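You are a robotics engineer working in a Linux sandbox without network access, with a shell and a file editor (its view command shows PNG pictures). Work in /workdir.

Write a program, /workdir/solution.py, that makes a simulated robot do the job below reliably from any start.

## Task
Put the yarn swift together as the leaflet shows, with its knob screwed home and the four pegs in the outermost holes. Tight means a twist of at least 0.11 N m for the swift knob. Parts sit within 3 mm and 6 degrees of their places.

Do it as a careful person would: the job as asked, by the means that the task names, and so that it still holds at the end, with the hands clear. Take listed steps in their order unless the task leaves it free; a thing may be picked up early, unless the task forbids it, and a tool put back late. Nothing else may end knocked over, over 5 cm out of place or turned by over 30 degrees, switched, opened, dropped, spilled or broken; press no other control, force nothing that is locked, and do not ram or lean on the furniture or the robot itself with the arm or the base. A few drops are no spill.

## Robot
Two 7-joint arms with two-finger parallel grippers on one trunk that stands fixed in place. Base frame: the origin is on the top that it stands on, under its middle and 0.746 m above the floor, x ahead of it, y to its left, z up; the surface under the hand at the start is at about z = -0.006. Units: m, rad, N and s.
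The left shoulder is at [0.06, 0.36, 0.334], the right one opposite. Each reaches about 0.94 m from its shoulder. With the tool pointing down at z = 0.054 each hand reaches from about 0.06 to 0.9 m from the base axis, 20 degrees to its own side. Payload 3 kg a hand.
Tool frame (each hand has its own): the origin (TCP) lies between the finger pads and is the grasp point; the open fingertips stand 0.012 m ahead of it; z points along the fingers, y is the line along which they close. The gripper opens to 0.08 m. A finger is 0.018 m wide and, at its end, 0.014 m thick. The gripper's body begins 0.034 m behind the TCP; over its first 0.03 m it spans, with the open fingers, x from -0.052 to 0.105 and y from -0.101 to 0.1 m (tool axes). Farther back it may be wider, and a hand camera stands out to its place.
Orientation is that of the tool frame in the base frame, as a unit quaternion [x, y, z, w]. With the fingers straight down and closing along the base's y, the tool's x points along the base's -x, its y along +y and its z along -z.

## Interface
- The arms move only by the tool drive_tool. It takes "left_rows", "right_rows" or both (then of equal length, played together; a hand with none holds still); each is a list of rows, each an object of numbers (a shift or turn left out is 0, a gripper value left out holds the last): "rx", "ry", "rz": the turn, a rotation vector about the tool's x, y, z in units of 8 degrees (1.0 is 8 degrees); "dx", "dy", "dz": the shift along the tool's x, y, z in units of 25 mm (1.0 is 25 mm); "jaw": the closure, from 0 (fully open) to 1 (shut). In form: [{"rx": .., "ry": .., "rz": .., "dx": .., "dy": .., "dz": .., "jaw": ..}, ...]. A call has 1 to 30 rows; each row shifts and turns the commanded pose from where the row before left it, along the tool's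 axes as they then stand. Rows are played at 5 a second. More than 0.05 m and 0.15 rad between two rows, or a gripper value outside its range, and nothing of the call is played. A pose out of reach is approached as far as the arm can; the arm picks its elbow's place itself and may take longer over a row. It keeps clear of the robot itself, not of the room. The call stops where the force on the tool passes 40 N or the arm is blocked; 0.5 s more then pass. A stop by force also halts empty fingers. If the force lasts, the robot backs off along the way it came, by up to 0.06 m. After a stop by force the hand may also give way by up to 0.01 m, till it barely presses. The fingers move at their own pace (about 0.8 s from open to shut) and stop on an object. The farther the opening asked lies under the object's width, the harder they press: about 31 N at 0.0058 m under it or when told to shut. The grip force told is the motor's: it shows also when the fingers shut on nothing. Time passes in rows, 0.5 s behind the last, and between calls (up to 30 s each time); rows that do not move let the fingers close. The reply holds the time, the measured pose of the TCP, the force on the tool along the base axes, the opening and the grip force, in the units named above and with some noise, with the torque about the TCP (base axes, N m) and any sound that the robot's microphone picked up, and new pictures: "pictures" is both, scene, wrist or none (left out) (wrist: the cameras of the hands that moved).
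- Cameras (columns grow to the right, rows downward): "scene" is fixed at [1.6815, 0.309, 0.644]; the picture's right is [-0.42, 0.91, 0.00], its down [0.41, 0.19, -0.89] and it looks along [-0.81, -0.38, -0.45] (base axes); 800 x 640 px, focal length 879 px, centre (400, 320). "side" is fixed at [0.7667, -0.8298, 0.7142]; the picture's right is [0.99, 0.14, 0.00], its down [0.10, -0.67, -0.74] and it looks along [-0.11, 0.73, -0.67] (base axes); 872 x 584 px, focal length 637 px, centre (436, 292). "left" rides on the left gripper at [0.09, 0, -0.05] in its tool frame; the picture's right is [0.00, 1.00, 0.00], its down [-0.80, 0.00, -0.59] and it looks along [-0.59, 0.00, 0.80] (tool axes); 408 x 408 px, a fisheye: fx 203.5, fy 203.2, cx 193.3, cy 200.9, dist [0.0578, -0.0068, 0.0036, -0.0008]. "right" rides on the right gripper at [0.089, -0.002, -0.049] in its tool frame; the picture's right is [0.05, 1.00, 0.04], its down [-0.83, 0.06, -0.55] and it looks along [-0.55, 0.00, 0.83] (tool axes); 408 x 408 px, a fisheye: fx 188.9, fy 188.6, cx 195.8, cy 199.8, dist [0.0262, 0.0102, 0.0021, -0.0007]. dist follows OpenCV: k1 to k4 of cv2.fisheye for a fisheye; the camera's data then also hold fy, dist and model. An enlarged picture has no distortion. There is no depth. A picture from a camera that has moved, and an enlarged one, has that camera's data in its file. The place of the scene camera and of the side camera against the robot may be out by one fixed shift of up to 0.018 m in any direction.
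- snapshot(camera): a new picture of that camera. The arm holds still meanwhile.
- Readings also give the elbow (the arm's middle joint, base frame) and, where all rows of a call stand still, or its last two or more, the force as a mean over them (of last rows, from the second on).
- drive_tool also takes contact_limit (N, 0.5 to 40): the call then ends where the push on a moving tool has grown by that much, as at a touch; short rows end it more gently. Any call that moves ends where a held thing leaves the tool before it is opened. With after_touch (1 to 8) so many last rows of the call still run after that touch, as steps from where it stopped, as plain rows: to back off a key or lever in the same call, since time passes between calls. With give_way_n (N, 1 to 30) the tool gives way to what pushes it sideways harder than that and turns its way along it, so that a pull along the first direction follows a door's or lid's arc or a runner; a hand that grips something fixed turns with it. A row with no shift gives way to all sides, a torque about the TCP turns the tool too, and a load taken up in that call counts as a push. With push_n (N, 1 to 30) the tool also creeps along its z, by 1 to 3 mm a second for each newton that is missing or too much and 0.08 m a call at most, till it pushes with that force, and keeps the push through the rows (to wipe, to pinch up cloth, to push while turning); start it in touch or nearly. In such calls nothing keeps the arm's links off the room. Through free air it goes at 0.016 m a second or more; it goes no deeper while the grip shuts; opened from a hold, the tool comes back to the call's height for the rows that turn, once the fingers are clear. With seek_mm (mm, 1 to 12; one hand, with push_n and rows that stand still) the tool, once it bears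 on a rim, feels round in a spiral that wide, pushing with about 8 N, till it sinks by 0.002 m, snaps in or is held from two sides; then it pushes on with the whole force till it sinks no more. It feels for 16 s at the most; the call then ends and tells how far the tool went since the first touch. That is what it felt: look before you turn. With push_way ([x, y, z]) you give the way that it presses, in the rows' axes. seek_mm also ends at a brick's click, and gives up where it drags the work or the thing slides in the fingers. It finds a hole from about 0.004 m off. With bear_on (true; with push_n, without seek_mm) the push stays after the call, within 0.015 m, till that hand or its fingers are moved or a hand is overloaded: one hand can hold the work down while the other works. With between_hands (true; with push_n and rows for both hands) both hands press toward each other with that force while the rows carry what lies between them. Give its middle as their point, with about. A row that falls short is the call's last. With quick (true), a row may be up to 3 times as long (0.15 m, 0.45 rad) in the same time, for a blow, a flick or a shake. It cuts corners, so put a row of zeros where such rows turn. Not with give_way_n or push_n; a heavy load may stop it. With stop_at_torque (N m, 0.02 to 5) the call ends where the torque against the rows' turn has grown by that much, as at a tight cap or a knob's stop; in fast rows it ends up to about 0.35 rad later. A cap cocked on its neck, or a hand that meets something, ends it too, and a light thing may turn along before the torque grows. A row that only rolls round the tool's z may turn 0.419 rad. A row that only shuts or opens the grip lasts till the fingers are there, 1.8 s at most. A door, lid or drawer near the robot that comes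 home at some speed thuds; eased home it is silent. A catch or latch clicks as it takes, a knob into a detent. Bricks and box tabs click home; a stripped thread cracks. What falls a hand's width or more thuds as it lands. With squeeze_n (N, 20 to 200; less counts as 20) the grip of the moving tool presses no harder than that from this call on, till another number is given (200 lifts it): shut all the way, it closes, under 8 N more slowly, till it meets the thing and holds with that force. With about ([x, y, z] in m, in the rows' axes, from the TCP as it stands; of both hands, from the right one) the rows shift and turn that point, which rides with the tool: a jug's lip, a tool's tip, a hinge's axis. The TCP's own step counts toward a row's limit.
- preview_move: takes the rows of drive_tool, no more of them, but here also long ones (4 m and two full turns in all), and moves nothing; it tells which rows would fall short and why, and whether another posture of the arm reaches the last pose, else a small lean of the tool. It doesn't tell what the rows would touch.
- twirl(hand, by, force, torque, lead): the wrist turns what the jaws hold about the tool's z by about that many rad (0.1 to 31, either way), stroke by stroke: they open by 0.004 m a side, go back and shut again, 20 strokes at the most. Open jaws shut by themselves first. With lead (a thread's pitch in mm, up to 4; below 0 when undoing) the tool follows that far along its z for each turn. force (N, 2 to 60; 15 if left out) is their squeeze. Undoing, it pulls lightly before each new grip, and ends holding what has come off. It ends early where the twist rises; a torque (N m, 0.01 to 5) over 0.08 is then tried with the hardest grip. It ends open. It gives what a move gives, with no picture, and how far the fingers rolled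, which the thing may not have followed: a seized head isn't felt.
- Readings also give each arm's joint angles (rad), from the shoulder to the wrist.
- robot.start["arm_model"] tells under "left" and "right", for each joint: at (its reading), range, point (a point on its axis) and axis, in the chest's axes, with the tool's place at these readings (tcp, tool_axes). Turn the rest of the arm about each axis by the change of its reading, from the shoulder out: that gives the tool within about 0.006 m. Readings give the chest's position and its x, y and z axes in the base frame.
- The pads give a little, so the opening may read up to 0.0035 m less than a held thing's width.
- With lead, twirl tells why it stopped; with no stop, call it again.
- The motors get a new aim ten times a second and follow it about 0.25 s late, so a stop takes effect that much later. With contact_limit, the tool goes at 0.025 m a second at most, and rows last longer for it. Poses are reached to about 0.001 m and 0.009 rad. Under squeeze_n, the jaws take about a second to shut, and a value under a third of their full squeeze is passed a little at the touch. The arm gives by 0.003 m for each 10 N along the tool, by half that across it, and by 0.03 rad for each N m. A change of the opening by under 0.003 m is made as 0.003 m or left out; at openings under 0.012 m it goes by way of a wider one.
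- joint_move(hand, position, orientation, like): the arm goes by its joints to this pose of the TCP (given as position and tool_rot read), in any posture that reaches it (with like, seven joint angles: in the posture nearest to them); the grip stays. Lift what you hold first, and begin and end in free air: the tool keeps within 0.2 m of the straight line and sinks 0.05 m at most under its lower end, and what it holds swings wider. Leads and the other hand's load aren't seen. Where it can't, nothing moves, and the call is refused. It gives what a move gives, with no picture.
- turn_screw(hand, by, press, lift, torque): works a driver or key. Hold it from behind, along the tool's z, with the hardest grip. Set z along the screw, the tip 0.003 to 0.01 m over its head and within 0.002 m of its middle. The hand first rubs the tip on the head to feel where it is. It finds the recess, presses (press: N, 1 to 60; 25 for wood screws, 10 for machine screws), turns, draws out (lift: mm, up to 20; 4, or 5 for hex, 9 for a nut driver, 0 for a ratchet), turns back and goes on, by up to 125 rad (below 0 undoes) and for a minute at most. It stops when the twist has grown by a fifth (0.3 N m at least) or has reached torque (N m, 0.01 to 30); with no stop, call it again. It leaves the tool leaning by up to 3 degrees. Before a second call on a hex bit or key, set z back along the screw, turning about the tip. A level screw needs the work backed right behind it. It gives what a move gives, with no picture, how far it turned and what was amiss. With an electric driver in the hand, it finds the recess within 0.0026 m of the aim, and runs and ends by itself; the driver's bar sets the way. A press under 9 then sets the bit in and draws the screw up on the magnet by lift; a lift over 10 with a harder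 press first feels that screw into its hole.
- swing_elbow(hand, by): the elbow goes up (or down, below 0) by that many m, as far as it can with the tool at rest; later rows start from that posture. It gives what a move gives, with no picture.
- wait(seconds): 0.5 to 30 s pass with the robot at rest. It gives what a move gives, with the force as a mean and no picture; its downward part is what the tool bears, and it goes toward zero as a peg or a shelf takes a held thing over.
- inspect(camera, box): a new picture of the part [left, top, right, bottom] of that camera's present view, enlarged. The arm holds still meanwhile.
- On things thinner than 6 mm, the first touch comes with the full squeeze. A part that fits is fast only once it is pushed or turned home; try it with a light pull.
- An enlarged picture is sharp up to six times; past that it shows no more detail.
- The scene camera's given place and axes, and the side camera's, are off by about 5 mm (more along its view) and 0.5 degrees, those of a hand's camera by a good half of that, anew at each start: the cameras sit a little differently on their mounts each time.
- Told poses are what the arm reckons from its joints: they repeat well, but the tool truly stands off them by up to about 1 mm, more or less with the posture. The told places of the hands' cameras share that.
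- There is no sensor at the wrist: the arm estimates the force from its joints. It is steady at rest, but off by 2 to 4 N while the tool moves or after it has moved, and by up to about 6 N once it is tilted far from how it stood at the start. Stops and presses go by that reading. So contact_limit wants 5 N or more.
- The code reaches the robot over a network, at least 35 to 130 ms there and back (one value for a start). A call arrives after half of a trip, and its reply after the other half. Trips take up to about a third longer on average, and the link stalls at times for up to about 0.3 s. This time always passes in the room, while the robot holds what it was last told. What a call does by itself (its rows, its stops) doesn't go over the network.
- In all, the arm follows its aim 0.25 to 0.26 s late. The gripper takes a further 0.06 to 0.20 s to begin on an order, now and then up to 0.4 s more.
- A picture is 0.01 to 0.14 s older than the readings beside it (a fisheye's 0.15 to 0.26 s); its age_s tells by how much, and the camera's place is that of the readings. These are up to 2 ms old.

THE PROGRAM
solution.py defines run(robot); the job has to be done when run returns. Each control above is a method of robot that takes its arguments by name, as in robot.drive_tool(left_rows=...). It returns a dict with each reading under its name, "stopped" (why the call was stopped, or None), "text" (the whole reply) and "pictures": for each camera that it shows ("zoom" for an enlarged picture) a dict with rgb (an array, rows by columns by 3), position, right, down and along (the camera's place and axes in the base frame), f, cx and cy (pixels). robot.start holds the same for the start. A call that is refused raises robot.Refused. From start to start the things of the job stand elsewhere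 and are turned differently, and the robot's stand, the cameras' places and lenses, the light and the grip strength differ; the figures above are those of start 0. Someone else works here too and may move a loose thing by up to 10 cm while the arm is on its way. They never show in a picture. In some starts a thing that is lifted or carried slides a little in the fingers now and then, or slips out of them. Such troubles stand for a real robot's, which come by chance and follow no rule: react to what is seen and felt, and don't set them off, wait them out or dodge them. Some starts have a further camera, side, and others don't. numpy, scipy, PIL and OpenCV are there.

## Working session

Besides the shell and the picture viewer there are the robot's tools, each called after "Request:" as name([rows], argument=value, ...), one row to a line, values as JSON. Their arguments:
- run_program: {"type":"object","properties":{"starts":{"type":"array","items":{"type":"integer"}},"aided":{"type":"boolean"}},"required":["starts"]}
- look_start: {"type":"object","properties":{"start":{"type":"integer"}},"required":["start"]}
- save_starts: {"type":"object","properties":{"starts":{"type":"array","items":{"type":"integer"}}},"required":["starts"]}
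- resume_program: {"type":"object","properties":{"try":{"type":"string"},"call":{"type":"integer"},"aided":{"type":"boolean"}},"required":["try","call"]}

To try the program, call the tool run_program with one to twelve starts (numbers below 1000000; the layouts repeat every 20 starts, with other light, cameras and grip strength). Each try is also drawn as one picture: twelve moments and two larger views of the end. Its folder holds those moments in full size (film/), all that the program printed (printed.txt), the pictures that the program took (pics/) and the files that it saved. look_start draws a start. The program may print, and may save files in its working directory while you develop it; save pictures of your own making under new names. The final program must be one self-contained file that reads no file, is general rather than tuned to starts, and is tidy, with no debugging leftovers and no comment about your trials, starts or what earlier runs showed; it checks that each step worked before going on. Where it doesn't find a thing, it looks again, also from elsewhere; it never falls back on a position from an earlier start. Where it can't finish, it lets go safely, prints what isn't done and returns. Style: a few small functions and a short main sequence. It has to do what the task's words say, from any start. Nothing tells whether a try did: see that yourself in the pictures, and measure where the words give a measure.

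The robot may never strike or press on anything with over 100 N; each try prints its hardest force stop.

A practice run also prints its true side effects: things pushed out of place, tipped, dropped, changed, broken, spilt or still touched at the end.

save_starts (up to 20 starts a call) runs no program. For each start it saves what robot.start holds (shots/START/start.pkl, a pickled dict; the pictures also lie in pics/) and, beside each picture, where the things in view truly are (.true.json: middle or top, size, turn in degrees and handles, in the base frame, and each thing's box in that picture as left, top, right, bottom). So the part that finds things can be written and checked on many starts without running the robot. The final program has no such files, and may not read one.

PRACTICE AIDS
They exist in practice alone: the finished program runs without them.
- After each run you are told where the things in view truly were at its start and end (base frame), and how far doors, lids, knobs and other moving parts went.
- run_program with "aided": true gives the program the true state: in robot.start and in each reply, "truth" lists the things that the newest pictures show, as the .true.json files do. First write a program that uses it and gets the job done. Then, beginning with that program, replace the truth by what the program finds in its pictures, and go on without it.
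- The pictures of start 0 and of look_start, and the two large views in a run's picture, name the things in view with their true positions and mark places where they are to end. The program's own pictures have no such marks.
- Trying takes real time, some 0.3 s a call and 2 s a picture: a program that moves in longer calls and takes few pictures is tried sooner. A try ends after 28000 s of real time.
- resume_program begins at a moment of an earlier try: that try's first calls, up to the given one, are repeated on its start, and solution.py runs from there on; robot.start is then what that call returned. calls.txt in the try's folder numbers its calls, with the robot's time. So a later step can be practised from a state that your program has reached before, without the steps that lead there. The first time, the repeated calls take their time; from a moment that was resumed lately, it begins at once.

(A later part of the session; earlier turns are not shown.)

Request:
run_program(starts=[1441,1444,1446,1447,1450,1451,1453,1454,1457,1458,1459,1460])

```text
start 1441: the program ran to its end; ended at 1228 s after 778 calls; force stops 0; side effects: none; picture: runs/065_start1441/film.png
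truly, at the start (base frame, m): cross foot middle [0.527, -0.37, 0.004], turned 77.0 degrees; turned spacer middle [0.754, -0.308, 0.02], turned -99.0 degrees; swift arm middle [0.824, -0.385, 0.009], turned -103.0 degrees; swift arm middle [0.907, 0.101, 0.009], turned -91.0 degrees; nylon ring middle [0.706, -0.355, 0.004], turned 56.0 degrees; skein peg middle [0.671, 0.112, 0.049], turned 88.0 degrees; skein peg middle [0.705, 0.156, 0.051], turned -54.0 degrees; skein peg middle [0.714, 0.199, 0.051], turned 78.0 degrees; skein peg middle [0.7, 0.248, 0.049], turned -28.0 degrees; swift knob middle [0.808, -0.023, 0.012], turned 155.0 degrees; spindle foot middle [0.733, -0.096, 0.05], turned 78.0 degrees; green project board middle [0.767, -0.103, 0.005], turned 78.0 degrees; yarn swift leaflet middle [0.392, -0.115, 0.125], turned 88.0 degrees
truly, at the end (base frame, m): cross foot middle [0.734, -0.096, 0.012], turned 168.0 degrees; turned spacer middle [0.735, -0.097, 0.044], turned -55.0 degrees; swift arm middle [0.735, -0.097, 0.072], turned -103.0 degrees; swift arm middle [0.734, -0.097, 0.072], turned -13.0 degrees; nylon ring middle [0.734, -0.097, 0.085], turned 68.0 degrees; skein peg middle [0.701, -0.241, 0.114], turned 89.0 degrees; skein peg middle [0.878, -0.131, 0.114], turned -103.0 degrees; skein peg middle [0.59, -0.063, 0.114], turned 50.0 degrees; skein peg middle [0.768, 0.047, 0.114], turned -45.0 degrees; swift knob middle [0.734, -0.096, 0.102], turned 111.0 degrees; teal t-shirt middle [0.297, 0.384, 0.02], its own corners (two of the hem, then the upper outer ends) [[0.355, 0.353, -0.006], [0.344, 0.445, -0.006], [0.32, 0.477, -0.006], [0.323, 0.295, -0.006]], the middle of its top edge [0.203, 0.425, -0.006], 20% lying open
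truly, parts that move: pink mailer right front ear turns from 90 (shut) to 0 (open) degrees: -0 at the start, -0 to -0 on the way, -0 at the end; pink mailer front wall turns from 90 (shut) to 0 (open) degrees: -0 at the start, -0 to -0 on the way, -0 at the end
Looking again, as the upper arm had to be drawn nearer.
Looking again, as the upper arm had to be drawn nearer.
Looking again, as the fingers missed the cross foot.
Looking again, as a move was refused (it found no way there; nothing moved).
The swift is assembled, with its knob tight and four pegs in the outer holes.

start 1444: the program ran to its end; ended at 1024 s after 606 calls; force stops 0; side effects: none; picture: runs/065_start1444/film.png
truly, at the start (base frame, m): cross foot middle [0.489, -0.16, 0.011], turned -105.0 degrees; turned spacer middle [0.737, -0.284, 0.015], turned -97.0 degrees; swift arm middle [0.479, -0.361, 0.008], turned -164.0 degrees; swift arm middle [0.843, 0.042, 0.008], turned -109.0 degrees; nylon ring middle [0.704, -0.35, -0.004], turned 124.0 degrees; skein peg middle [0.661, 0.14, 0.049], turned 146.0 degrees; skein peg middle [0.662, 0.188, 0.047], turned -46.0 degrees; skein peg middle [0.705, 0.214, 0.049], turned -74.0 degrees; skein peg middle [0.727, 0.251, 0.049], turned 60.0 degrees; swift knob middle [0.699, 0.104, 0.011], turned 173.0 degrees; spindle foot middle [0.63, -0.064, 0.048], turned 60.0 degrees; green project board middle [0.659, -0.081, 0.004], turned 60.0 degrees; yarn swift leaflet middle [0.311, 0.077, 0.125], turned 76.0 degrees
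truly, at the end (base frame, m): cross foot middle [0.63, -0.064, 0.011], turned 149.0 degrees; turned spacer middle [0.63, -0.064, 0.042], turned -81.0 degrees; swift arm middle [0.63, -0.064, 0.07], turned -121.0 degrees; swift arm middle [0.629, -0.064, 0.07], turned -31.0 degrees; nylon ring middle [0.63, -0.064, 0.082], turned -89.0 degrees; skein peg middle [0.753, -0.138, 0.11], turned 145.0 degrees; skein peg middle [0.704, 0.06, 0.11], turned -63.0 degrees; skein peg middle [0.506, 0.01, 0.11], turned -73.0 degrees; skein peg middle [0.556, -0.187, 0.11], turned 90.0 degrees; swift knob middle [0.63, -0.063, 0.098], turned -76.0 degrees; teal t-shirt middle [0.37, 0.531, 0.02], its own corners (two of the hem, then the upper outer ends) [[0.415, 0.483, -0.006], [0.434, 0.573, -0.006], [0.422, 0.612, -0.007], [0.366, 0.438, -0.007]], the middle of its top edge [0.294, 0.6, -0.006], 20% lying open
The swift is assembled, with its knob tight and four pegs in the outer holes.

start 1446: the program ran to its end; ended at 984 s after 582 calls; force stops 0; side effects: none; picture: runs/065_start1446/film.png
truly, at the start (base frame, m): cross foot middle [0.428, -0.229, 0.011], turned -146.0 degrees; turned spacer middle [0.448, -0.483, 0.019], turned -96.0 degrees; swift arm middle [0.685, -0.37, 0.008], turned -127.0 degrees; swift arm middle [0.868, -0.079, 0.008], turned -123.0 degrees; nylon ring middle [0.423, -0.427, 0.003], turned 166.0 degrees; skein peg middle [0.698, 0.036, 0.049], turned -38.0 degrees; skein peg middle [0.726, 0.069, 0.049], turned 70.0 degrees; skein peg middle [0.754, 0.103, 0.049], turned -129.0 degrees; skein peg middle [0.782, 0.136, 0.049], turned 28.0 degrees; swift knob middle [0.773, -0.048, 0.01], turned -50.0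 degrees; spindle foot middle [0.632, -0.163, 0.049], turned 50.0 degrees; green project board middle [0.658, -0.185, 0.004], turned 50.0 degrees; yarn swift leaflet middle [0.307, -0.01, 0.124], turned 61.0 degrees
truly, at the end (base frame, m): cross foot middle [0.633, -0.162, 0.011], turned -42.0 degrees; turned spacer middle [0.633, -0.163, 0.042], turned 86.0 degrees; swift arm middle [0.634, -0.162, 0.07], turned -133.0 degrees; swift arm middle [0.634, -0.162, 0.07], turned -43.0 degrees; nylon ring middle [0.634, -0.162, 0.083], turned -77.0 degrees; skein peg middle [0.739, -0.263, 0.112], turned -41.0 degrees; skein peg middle [0.528, -0.062, 0.111], turned 97.0 degrees; skein peg middle [0.734, -0.056, 0.111], turned -119.0 degrees; skein peg middle [0.534, -0.268, 0.111], turned 54.0 degrees; swift knob middle [0.634, -0.162, 0.099], turned 62.0 degrees; teal t-shirt middle [0.475, 0.466, 0.019], its own corners (two of the hem, then the upper outer ends) [[0.511, 0.412, -0.007], [0.545, 0.497, -0.007], [0.539, 0.538, -0.007], [0.455, 0.375, -0.007]], the middle of its top edge [0.412, 0.547, -0.007], 20% lying open
truly, parts that move: pink mailer right inner wall turns from 90 (shut) to 0 (open) degrees: 0 at the start, 0 to 0 on the way, 0 at the end
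The swift is assembled, with its knob tight and four pegs in the outer holes.

start 1447: the program ran to its end; ended at 1029 s after 636 calls; force stops 0; side effects: none; picture: runs/065_start1447/film.png
truly, at the start (base frame, m): cross foot middle [0.395, -0.12, 0.012], turned 63.0 degrees; turned spacer middle [0.719, -0.246, 0.023], turned 123.0 degrees; swift arm middle [0.578, -0.323, 0.012], turned -129.0 degrees; swift arm middle [0.835, 0.004, 0.012], turned -127.0 degrees; nylon ring middle [0.479, -0.355, 0.007], turned -153.0 degrees; skein peg middle [0.67, 0.125, 0.054], turned 53.0 degrees; skein peg middle [0.697, 0.161, 0.054], turned 53.0 degrees; skein peg middle [0.724, 0.197, 0.054], turned -157.0 degrees; skein peg middle [0.736, 0.255, 0.052], turned 103.0 degrees; swift knob middle [0.696, 0.036, 0.015], turned 138.0 degrees; yarn swift leaflet middle [0.301, 0.062, 0.128], turned 56.0 degrees; spindle foot middle [0.615, -0.084, 0.054], turned 53.0 degrees; green project board middle [0.643, -0.105, 0.008], turned 53.0 degrees
truly, at the end (base frame, m): cross foot middle [0.616, -0.085, 0.015], turned -39.0 degrees; turned spacer middle [0.616, -0.084, 0.047], turned 119.0 degrees; swift arm middle [0.617, -0.085, 0.076], turned -130.0 degrees; swift arm middle [0.617, -0.085, 0.076], turned -40.0 degrees; nylon ring middle [0.616, -0.085, 0.089], turned -22.0 degrees; skein peg middle [0.731, -0.183, 0.119], turned 65.0 degrees; skein peg middle [0.714, 0.029, 0.119], turned 47.0 degrees; skein peg middle [0.503, 0.012, 0.119], turned -173.0 degrees; skein peg middle [0.52, -0.198, 0.119], turned 71.0 degrees; swift knob middle [0.616, -0.084, 0.106], turned 141.0 degrees; teal t-shirt middle [0.422, 0.535, 0.023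], its own corners (two of the hem, then the upper outer ends) [[0.461, 0.483, -0.003], [0.49, 0.57, -0.003], [0.482, 0.61, -0.004], [0.408, 0.443, -0.004]], the middle of its top edge [0.354, 0.612, -0.003], 20% lying open
The swift is assembled, with its knob tight and four pegs in the outer holes.

start 1450: the program ran to its end; ended at 1071 s after 622 calls; force stops 0; side effects: none; picture: runs/065_start1450/film.png
truly, at the start (base frame, m): cross foot middle [0.357, -0.241, 0.011], turned -158.0 degrees; turned spacer middle [0.502, -0.378, 0.02], turned 91.0 degrees; swift arm middle [0.659, -0.325, 0.01], turned 46.0 degrees; swift arm middle [0.839, -0.064, 0.01], turned -135.0 degrees; nylon ring middle [0.429, -0.454, 0.005], turned 31.0 degrees; skein peg middle [0.694, 0.05, 0.05], turned 47.0 degrees; skein peg middle [0.723, 0.082, 0.05], turned 48.0 degrees; skein peg middle [0.751, 0.114, 0.05], turned 61.0 degrees; skein peg middle [0.78, 0.146, 0.05], turned 55.0 degrees; swift knob middle [0.748, 0.002, 0.012], turned -117.0 degrees; spindle foot middle [0.624, -0.142, 0.049], turned 48.0 degrees; yarn swift leaflet middle [0.339, 0.033, 0.126], turned 47.0 degrees
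truly, at the end (base frame, m): cross foot middle [0.625, -0.142, 0.013], turned -42.0 degrees; turned spacer middle [0.625, -0.142, 0.043], turned 120.0 degrees; swift arm middle [0.625, -0.143, 0.07], turned 47.0 degrees; swift arm middle [0.625, -0.143, 0.07], turned -43.0 degrees; nylon ring middle [0.625, -0.143, 0.083], turned 150.0 degrees; skein peg middle [0.729, -0.239, 0.111], turned 46.0 degrees; skein peg middle [0.722, -0.038, 0.111], turned 45.0 degrees; skein peg middle [0.52, -0.046, 0.111], turned 57.0 degrees; skein peg middle [0.529, -0.247, 0.111], turned 84.0 degrees; swift knob middle [0.625, -0.142, 0.099], turned -12.0 degrees; teal t-shirt middle [0.486, 0.493, 0.021], its own corners (two of the hem, then the upper outer ends) [[0.52, 0.438, -0.005], [0.557, 0.522, -0.005], [0.553, 0.562, -0.005], [0.464, 0.403, -0.005]], the middle of its top edge [0.425, 0.575, -0.005], 20% lying open
The swift is assembled, with its knob tight and four pegs in the outer holes.

start 1451: the program ran to its end; ended at 5280 s after 3734 calls; force stops 0; side effects: swift neck on the floor; picture: runs/065_start1451/film.png
truly, at the start (base frame, m): cross foot middle [0.449, -0.107, 0.014], turned 5.0 degrees; turned spacer middle [0.77, -0.263, 0.016], turned -143.0 degrees; swift arm middle [0.622, -0.336, 0.013], turned -114.0 degrees; swift arm middle [0.852, 0.024, 0.013], turned -129.0 degrees; nylon ring middle [0.524, -0.266, 0.009], turned -44.0 degrees; skein peg middle [0.669, 0.104, 0.052], turned 57.0 degrees; skein peg middle [0.676, 0.159, 0.05], turned 130.0 degrees; skein peg middle [0.715, 0.174, 0.052], turned 71.0 degrees; skein peg middle [0.722, 0.226, 0.05], turned -139.0 degrees; swift knob middle [0.758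, -0.171, 0.016], turned -133.0 degrees; spindle foot middle [0.63, -0.092, 0.052], turned 57.0 degrees; green project board middle [0.658, -0.11, 0.01], turned 57.0 degrees; yarn swift leaflet middle [0.285, 0.013, 0.13], turned 57.0 degrees
truly, at the end (base frame, m): cross foot middle [0.63, -0.094, 0.016], turned 147.0 degrees; turned spacer middle [0.828, -0.303, -0.721], turned -143.0 degrees; swift arm middle [0.622, -0.336, 0.013], turned -114.0 degrees; swift arm middle [0.813, 0.028, 0.013], turned -93.0 degrees; nylon ring middle [0.524, -0.266, 0.009], turned -44.0 degrees; skein peg middle [0.669, 0.104, 0.052], turned 57.0 degrees; skein peg middle [0.676, 0.159, 0.05], turned 130.0 degrees; skein peg middle [0.715, 0.174, 0.052], turned 71.0 degrees; skein peg middle [0.722, 0.226, 0.05], turned -139.0 degrees; swift knob middle [0.483, -0.376, 0.016], turned 162.0 degrees; teal t-shirt middle [0.395, 0.514, 0.025], its own corners (two of the hem, then the upper outer ends) [[0.438, 0.465, -0.001], [0.462, 0.553, -0.001], [0.451, 0.593, -0.001], [0.387, 0.421, -0.001]], the middle of its top edge [0.323, 0.586, -0.001], 20% lying open
Looking again, as the upper arm slipped out of the fingers.
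Looking again, as the spacer slipped out of the fingers.
Looking again, as the spacer cannot be found.
Looking again, as the spacer cannot be found.
Looking again, as the spacer cannot be found.
Looking again, as the spacer cannot be found.
Looking again, as the spacer cannot be found.
Looking again, as the spacer cannot be found.
Looking again, as the spacer cannot be found.
Looking again, as the spacer cannot be found.
Looking again, as the spacer cannot be found.
Looking again, as the spacer cannot be found.
Looking again, as the spacer cannot be found.
Looking again, as the spacer cannot be found.
Looking again, as the spacer cannot be found.
Looking again, as the spacer cannot be found.
Looking again, as no hand can bring the spacer to its place.
Looking again, as the spacer cannot be found.
Looking again, as the spacer cannot be found.
Looking again, as the spacer cannot be found.
Not done: spacer, lower arm, upper arm, ring, knob, tightening, peg, peg, peg, peg

start 1453: the program ran to its end; ended at 1186 s after 708 calls; force stops 0; side effects: none; picture: runs/065_start1453/film.png
truly, at the start (base frame, m): cross foot middle [0.468, -0.009, 0.01], turned 59.0 degrees; turned spacer middle [0.527, -0.214, 0.021], turned -128.0 degrees; swift arm middle [0.612, -0.271, 0.01], turned -134.0 degrees; swift arm middle [0.831, 0.084, 0.01], turned -124.0 degrees; nylon ring middle [0.637, -0.296, 0.006], turned 32.0 degrees; skein peg middle [0.636, 0.182, 0.048], turned -121.0 degrees; skein peg middle [0.678, 0.2, 0.05], turned 30.0 degrees; skein peg middle [0.701, 0.235, 0.05], turned 56.0 degrees; skein peg middle [0.725, 0.271, 0.05], turned -117.0 degrees; swift knob middle [0.751, -0.129, 0.013], turned -110.0 degrees; yarn swift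 leaflet middle [0.345, 0.144, 0.127], turned 70.0 degrees; spindle foot middle [0.612, -0.037, 0.05], turned 56.0 degrees; green project board middle [0.64, -0.055, 0.007], turned 56.0 degrees
truly, at the end (base frame, m): cross foot middle [0.613, -0.037, 0.013], turned -30.0 degrees; turned spacer middle [0.613, -0.037, 0.044], turned -156.0 degrees; swift arm middle [0.613, -0.037, 0.071], turned -123.0 degrees; swift arm middle [0.612, -0.037, 0.071], turned -33.0 degrees; nylon ring middle [0.613, -0.038, 0.084], turned 94.0 degrees; skein peg middle [0.733, -0.114, 0.111], turned -104.0 degrees; skein peg middle [0.492, 0.04, 0.112], turned 46.0 degrees; skein peg middle [0.69, 0.083, 0.112], turned 42.0 degrees; skein peg middle [0.536, -0.157, 0.112], turned -85.0 degrees; swift knob middle [0.613, -0.037, 0.1], turned 120.0 degrees; teal t-shirt middle [0.384, 0.572, 0.022], its own corners (two of the hem, then the upper outer ends) [[0.426, 0.522, -0.004], [0.451, 0.611, -0.004], [0.44, 0.65, -0.005], [0.375, 0.479, -0.005]], the middle of its top edge [0.313, 0.645, -0.004], 20% lying open
truly, parts that move: pink mailer left front ear turns from 90 (shut) to 0 (open) degrees: -0 at the start, -0 to -0 on the way, -0 at the end; pink mailer front wall turns from 90 (shut) to 0 (open) degrees: -0 at the start, -0 to -0 on the way, -0 at the end; pink mailer left inner wall turns from 90 (shut) to 0 (open) degrees: 0 at the start, 0 to 0 on the way, 0 at the end; pink mailer left wall top turns from 90 (shut) to 0 (open) degrees: 0 at the start, 0 to 0 on the way, 0 at the end; pink mailer left outer wall turns from 90 (shut) to 0 (open) degrees: -0 at the start, -0 to -0 on the way, -0 at the end; pink mailer left back ear turns from 90 (shut) to 0 (open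) degrees: 0 at the start, 0 to 0 on the way, 0 at the end; pink mailer right front ear turns from 90 (shut) to 0 (open) degrees: -0 at the start, -0 to -0 on the way, -0 at the end
Looking again, as there is no clear way for the right hand.
Looking again, as the spacer is not where it was.
The swift is assembled, with its knob tight and four pegs in the outer holes.

start 1454: the program ran to its end; ended at 1099 s after 665 calls; force stops 0; side effects: none; picture: runs/065_start1454/film.png
truly, at the start (base frame, m): cross foot middle [0.394, -0.165, 0.008], turned 75.0 degrees; turned spacer middle [0.449, -0.296, 0.017], turned -131.0 degrees; swift arm middle [0.58, -0.269, 0.007], turned -119.0 degrees; swift arm middle [0.814, -0.008, 0.007], turned -128.0 degrees; nylon ring middle [0.441, -0.403, 0.003], turned -165.0 degrees; skein peg middle [0.675, 0.098, 0.046], turned 53.0 degrees; skein peg middle [0.699, 0.132, 0.046], turned 53.0 degrees; skein peg middle [0.724, 0.165, 0.046], turned 53.0 degrees; skein peg middle [0.749, 0.199, 0.046], turned 47.0 degrees; swift knob middle [0.716, 0.04, 0.01], turned 131.0 degrees; yarn swift leaflet middle [0.325, 0.053, 0.124], turned 51.0 degrees; spindle foot middle [0.623, -0.095, 0.046], turned 53.0 degrees; green project board middle [0.649, -0.114, 0.004], turned 53.0 degrees
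truly, at the end (base frame, m): cross foot middle [0.624, -0.094, 0.01], turned -40.0 degrees; turned spacer middle [0.625, -0.094, 0.04], turned -120.0 degrees; swift arm middle [0.625, -0.094, 0.067], turned -132.0 degrees; swift arm middle [0.624, -0.094, 0.067], turned -42.0 degrees; nylon ring middle [0.625, -0.094, 0.079], turned -171.0 degrees; skein peg middle [0.729, -0.186, 0.106], turned 64.0 degrees; skein peg middle [0.52, -0.001, 0.106], turned 66.0 degrees; skein peg middle [0.718, 0.011, 0.106], turned 46.0 degrees; skein peg middle [0.533, -0.197, 0.107], turned 70.0 degrees; swift knob middle [0.624, -0.094, 0.094], turned 108.0 degrees; teal t-shirt middle [0.427, 0.526, 0.019], its own corners (two of the hem, then the upper outer ends) [[0.467, 0.474, -0.007], [0.496, 0.561, -0.007], [0.488, 0.6, -0.007], [0.414, 0.434, -0.007]], the middle of its top edge [0.36, 0.602, -0.007], 20% lying open
The swift is assembled, with its knob tight and four pegs in the outer holes.

start 1457: the program ran to its end; ended at 1472 s after 966 calls; force stops 0; side effects: none; picture: runs/065_start1457/film.png
truly, at the start (base frame, m): cross foot middle [0.306, -0.243, 0.015], turned -130.0 degrees; turned spacer middle [0.726, -0.306, 0.018], turned 16.0 degrees; swift arm middle [0.495, -0.368, 0.016], turned 91.0 degrees; swift arm middle [0.839, -0.042, 0.016], turned -137.0 degrees; nylon ring middle [0.405, -0.296, 0.011], turned -124.0 degrees; skein peg middle [0.689, 0.067, 0.055], turned 7.0 degrees; skein peg middle [0.718, 0.097, 0.055], turned 133.0 degrees; skein peg middle [0.747, 0.127, 0.055], turned -132.0 degrees; skein peg middle [0.776, 0.157, 0.055], turned -125.0 degrees; swift knob middle [0.778, -0.233, 0.015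], turned 0.0 degrees; spindle foot middle [0.613, -0.119, 0.054], turned 46.0 degrees; green project board middle [0.637, -0.142, 0.012], turned 46.0 degrees; yarn swift leaflet middle [0.341, 0.089, 0.132], turned 40.0 degrees
truly, at the end (base frame, m): cross foot middle [0.615, -0.117, 0.018], turned 123.0 degrees; turned spacer middle [0.615, -0.117, 0.048], turned -124.0 degrees; swift arm middle [0.616, -0.116, 0.075], turned 31.0 degrees; swift arm middle [0.615, -0.116, 0.075], turned 121.0 degrees; nylon ring middle [0.615, -0.116, 0.087], turned -138.0 degrees; skein peg middle [0.495, -0.187, 0.115], turned -128.0 degrees; skein peg middle [0.686, -0.236, 0.115], turned 160.0 degrees; skein peg middle [0.543, 0.004, 0.115], turned -116.0 degrees; skein peg middle [0.736, -0.044, 0.115], turned -123.0 degrees; swift knob middle [0.615, -0.117, 0.103], turned 159.0 degrees; teal t-shirt middle [0.497, 0.521, 0.028], its own corners (two of the hem, then the upper outer ends) [[0.53, 0.464, 0.001], [0.57, 0.547, 0.001], [0.567, 0.587, 0.001], [0.472, 0.431, 0.001]], the middle of its top edge [0.44, 0.605, 0.002], 20% lying open
Looking again, as the lower arm slipped out of the fingers.
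Looking again, as the upper arm is not where it was.
Looking again, as the upper arm slipped out of the fingers.
Looking again, as the upper arm keeps catching.
Looking again, as the swift has turned with its knob.
The swift is assembled, with its knob tight and four pegs in the outer holes.

start 1458: the program ran to its end; ended at 1050 s after 618 calls; force stops 0; side effects: none; picture: runs/065_start1458/film.png
truly, at the start (base frame, m): cross foot middle [0.439, -0.126, 0.014], turned 7.0 degrees; turned spacer middle [0.668, -0.276, 0.024], turned -145.0 degrees; swift arm middle [0.727, -0.359, 0.005], turned 40.0 degrees; swift arm middle [0.85, -0.097, 0.013], turned -124.0 degrees; nylon ring middle [0.439, -0.477, 0.008], turned 168.0 degrees; skein peg middle [0.693, 0.025, 0.053], turned 57.0 degrees; skein peg middle [0.723, 0.055, 0.053], turned 29.0 degrees; skein peg middle [0.753, 0.086, 0.053], turned -72.0 degrees; skein peg middle [0.783, 0.116, 0.053], turned 93.0 degrees; swift knob middle [0.74, -0.105, 0.015], turned -1.0 degrees; yarn swift leaflet middle [0.297, 0.009, 0.13], turned 45.0 degrees; spindle foot middle [0.614, -0.164, 0.053], turned 45.0 degrees; green project board middle [0.637, -0.187, 0.009], turned 45.0 degrees
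truly, at the end (base frame, m): cross foot middle [0.615, -0.164, 0.016], turned 135.0 degrees; turned spacer middle [0.615, -0.164, 0.046], turned -96.0 degrees; swift arm middle [0.615, -0.164, 0.074], turned 43.0 degrees; swift arm middle [0.615, -0.164, 0.074], turned -47.0 degrees; nylon ring middle [0.615, -0.165, 0.086], turned 166.0 degrees; skein peg middle [0.511, -0.261, 0.114], turned -65.0 degrees; skein peg middle [0.712, -0.269, 0.114], turned 43.0 degrees; skein peg middle [0.518, -0.06, 0.114], turned 121.0 degrees; skein peg middle [0.72, -0.067, 0.114], turned 90.0 degrees; swift knob middle [0.615, -0.164, 0.102], turned -76.0 degrees; teal t-shirt middle [0.507, 0.478, 0.025], its own corners (two of the hem, then the upper outer ends) [[0.539, 0.42, -0.001], [0.58, 0.503, -0.001], [0.577, 0.543, -0.002], [0.48, 0.388, -0.002]], the middle of its top edge [0.451, 0.563, -0.001], 20% lying open
The swift is assembled, with its knob tight and four pegs in the outer holes.

start 1459: the program ran to its end; ended at 1064 s after 651 calls; force stops 0; side effects: none; picture: runs/065_start1459/film.png
truly, at the start (base frame, m): cross foot middle [0.406, -0.18, 0.016], turned 11.0 degrees; turned spacer middle [0.716, -0.324, 0.025], turned -13.0 degrees; swift arm middle [0.323, -0.458, 0.015], turned -100.0 degrees; swift arm middle [0.798, -0.141, 0.015], turned -126.0 degrees; nylon ring middle [0.577, -0.488, 0.007], turned -58.0 degrees; skein peg middle [0.642, -0.029, 0.054], turned -43.0 degrees; skein peg middle [0.672, 0.001, 0.054], turned 155.0 degrees; skein peg middle [0.677, 0.043, 0.052], turned -33.0 degrees; skein peg middle [0.73, 0.062, 0.054], turned -38.0 degrees; swift knob middle [0.69, -0.115, 0.017],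 turned -30.0 degrees; spindle foot middle [0.566, -0.217, 0.054], turned 46.0 degrees; green project board middle [0.59, -0.239, 0.011], turned 46.0 degrees; yarn swift leaflet middle [0.247, -0.048, 0.132], turned 46.0 degrees
truly, at the end (base frame, m): cross foot middle [0.566, -0.218, 0.018], turned 135.0 degrees; turned spacer middle [0.566, -0.218, 0.048], turned -120.0 degrees; swift arm middle [0.567, -0.218, 0.075], turned 43.0 degrees; swift arm middle [0.566, -0.218, 0.075], turned -47.0 degrees; nylon ring middle [0.566, -0.218, 0.087], turned 104.0 degrees; skein peg middle [0.662, -0.322, 0.115], turned -45.0 degrees; skein peg middle [0.67, -0.123, 0.115], turned -178.0 degrees; skein peg middle [0.471, -0.115, 0.115], turned -53.0 degrees; skein peg middle [0.463, -0.313, 0.115], turned 6.0 degrees; swift knob middle [0.566, -0.218, 0.103], turned -5.0 degrees; teal t-shirt middle [0.45, 0.423, 0.027], its own corners (two of the hem, then the upper outer ends) [[0.483, 0.367, 0.001], [0.523, 0.449, 0.001], [0.52, 0.49, 0.0], [0.425, 0.334, 0.0]], the middle of its top edge [0.393, 0.508, 0.001], 20% lying open
Looking again, as the knob did not stay where it was put.
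The swift is assembled, with its knob tight and four pegs in the outer holes.

start 1460: the program ran to its end; ended at 1278 s after 773 calls; force stops 0; side effects: none; picture: runs/065_start1460/film.png
truly, at the start (base frame, m): cross foot middle [0.447, -0.185, 0.013], turned -129.0 degrees; turned spacer middle [0.733, -0.275, 0.021], turned -34.0 degrees; swift arm middle [0.564, -0.368, 0.01], turned -124.0 degrees; swift arm middle [0.863, -0.031, 0.01], turned -132.0 degrees; nylon ring middle [0.545, -0.32, 0.005], turned 88.0 degrees; skein peg middle [0.692, 0.08, 0.051], turned -75.0 degrees; skein peg middle [0.721, 0.113, 0.051], turned -178.0 degrees; skein peg middle [0.734, 0.168, 0.049], turned 22.0 degrees; skein peg middle [0.777, 0.18, 0.051], turned 50.0 degrees; swift knob middle [0.846, -0.138, 0.013], turned 166.0 degrees; teal t-shirt middle [0.47, 0.511, 0.021], its own corners (two of the hem, then the upper outer ends) [[0.506, 0.457, -0.005], [0.541, 0.542, -0.005], [0.535, 0.582, -0.005], [0.451, 0.42, -0.005]], the middle of its top edge [0.408, 0.592, -0.005], 20% lying open; spindle foot middle [0.627, -0.119, 0.051], turned 50.0 degrees; green project board middle [0.653, -0.141, 0.006], turned 50.0 degrees; yarn swift leaflet middle [0.38, 0.079, 0.126], turned 58.0 degrees
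truly, at the end (base frame, m): cross foot middle [0.626, -0.121, 0.013], turned -42.0 degrees; turned spacer middle [0.626, -0.121, 0.044], turned 141.0 degrees; swift arm middle [0.625, -0.12, 0.072], turned -133.0 degrees; swift arm middle [0.625, -0.12, 0.072], turned 139.0 degrees; nylon ring middle [0.625, -0.121, 0.085], turned 170.0 degrees; skein peg middle [0.736, -0.216, 0.113], turned -77.0 degrees; skein peg middle [0.724, -0.013, 0.113], turned 163.0 degrees; skein peg middle [0.516, -0.025, 0.114], turned -52.0 degrees; skein peg middle [0.527, -0.227, 0.113], turned 106.0 degrees; swift knob middle [0.626, -0.121, 0.101], turned -39.0 degrees; teal t-shirt middle [0.47, 0.511, 0.021], its own corners (two of the hem, then the upper outer ends) [[0.506, 0.457, -0.005], [0.541, 0.542, -0.005], [0.535, 0.582, -0.005], [0.451, 0.42, -0.005]], the middle of its top edge [0.408, 0.592, -0.005], 20% lying open
Looking again, as the knob is not where it was.
The swift is assembled, with its knob tight and four pegs in the outer holes.
```

```bash
cd /workdir && md5sum solution.py && wc -l solution.py && python -m py_compile solution.py && echo compiled && grep -nE "open\(|pickle|imread|imwrite|np\.load|np\.save|truth" solution.py | head; tail -n 60 solution.py
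```

```text
bd84e18511641de63ab3135965cae3d1  solution.py
2022 solution.py
compiled
        get_bearings(bench, 0.4 * np.sin(2 * attempt))
    if any(hand.load for hand in bench.hands):
        along = bench.board.local(bench.swift[0].centre)[0] * MM
        locate_swift(bench, survey(bench, (along - 0.08, along + 0.08))[0])
    else:
        take_stock(bench)
    while len(bench.mounted(PEG)) < 4:
        if bench.due in BARS:
            make_way(bench)
        if bench.due is PEG and not bench.tight:
            screw_home(bench)
        if mount_next(bench):
            continue
        if not (move_aside(bench, bench.next_parts()[0]) and mount_next(bench)):
            give_up_on(bench, bench.next_parts()[0])
    check_result(bench)


def back_off(bench):
    """Draw the hands up from the work, leaving behind anything but a known load."""
    for hand in bench.hands:
        hand.rest()
        hand.mishaps.append(hand.aim)
        with suppress(Trouble):
            if hand.load:
                check_load(bench, hand)
        if hand.aim[2, 3] < 0.2:
            if not hand.load:
                hand.set_gap(hand.gap + 0.012)
            hand.drive(above(hand.aim, LIFT), 0.06)


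def finish(bench):
    """Put back what is still held, or else set it down below, and take the hands away."""
    for hand in bench.hands:
        with suppress(Trouble, bench.robot.Refused):
            if hand.load:
                put_back(bench, hand)
        with suppress(Trouble):
            bench.park(hand)
        if hand.load:
            hand.drive(above(hand.aim, -hand.aim[2, 3]), 0.025, contact_limit=TOUCH)
            let_go(hand, 0.25)


def run(robot):
    bench = Bench(robot)
    for attempt in range(20):
        try:
            assemble(bench, attempt)
            print("The swift is assembled, with its knob tight and four pegs in the outer holes.")
            break
        except (Trouble, robot.Refused) as trouble:
            print(f"Looking again, as {trouble}.")
            back_off(bench)
    else:
        undone = [kind.name for kind in STACK[max(len(bench.swift), 1):]]
        undone += ["tightening"] * (not bench.tight) + ["peg"] * (4 - len(bench.mounted(PEG)))
        print("Not done:", ", ".join(undone or ["the last check"]))
    finish(bench)
```

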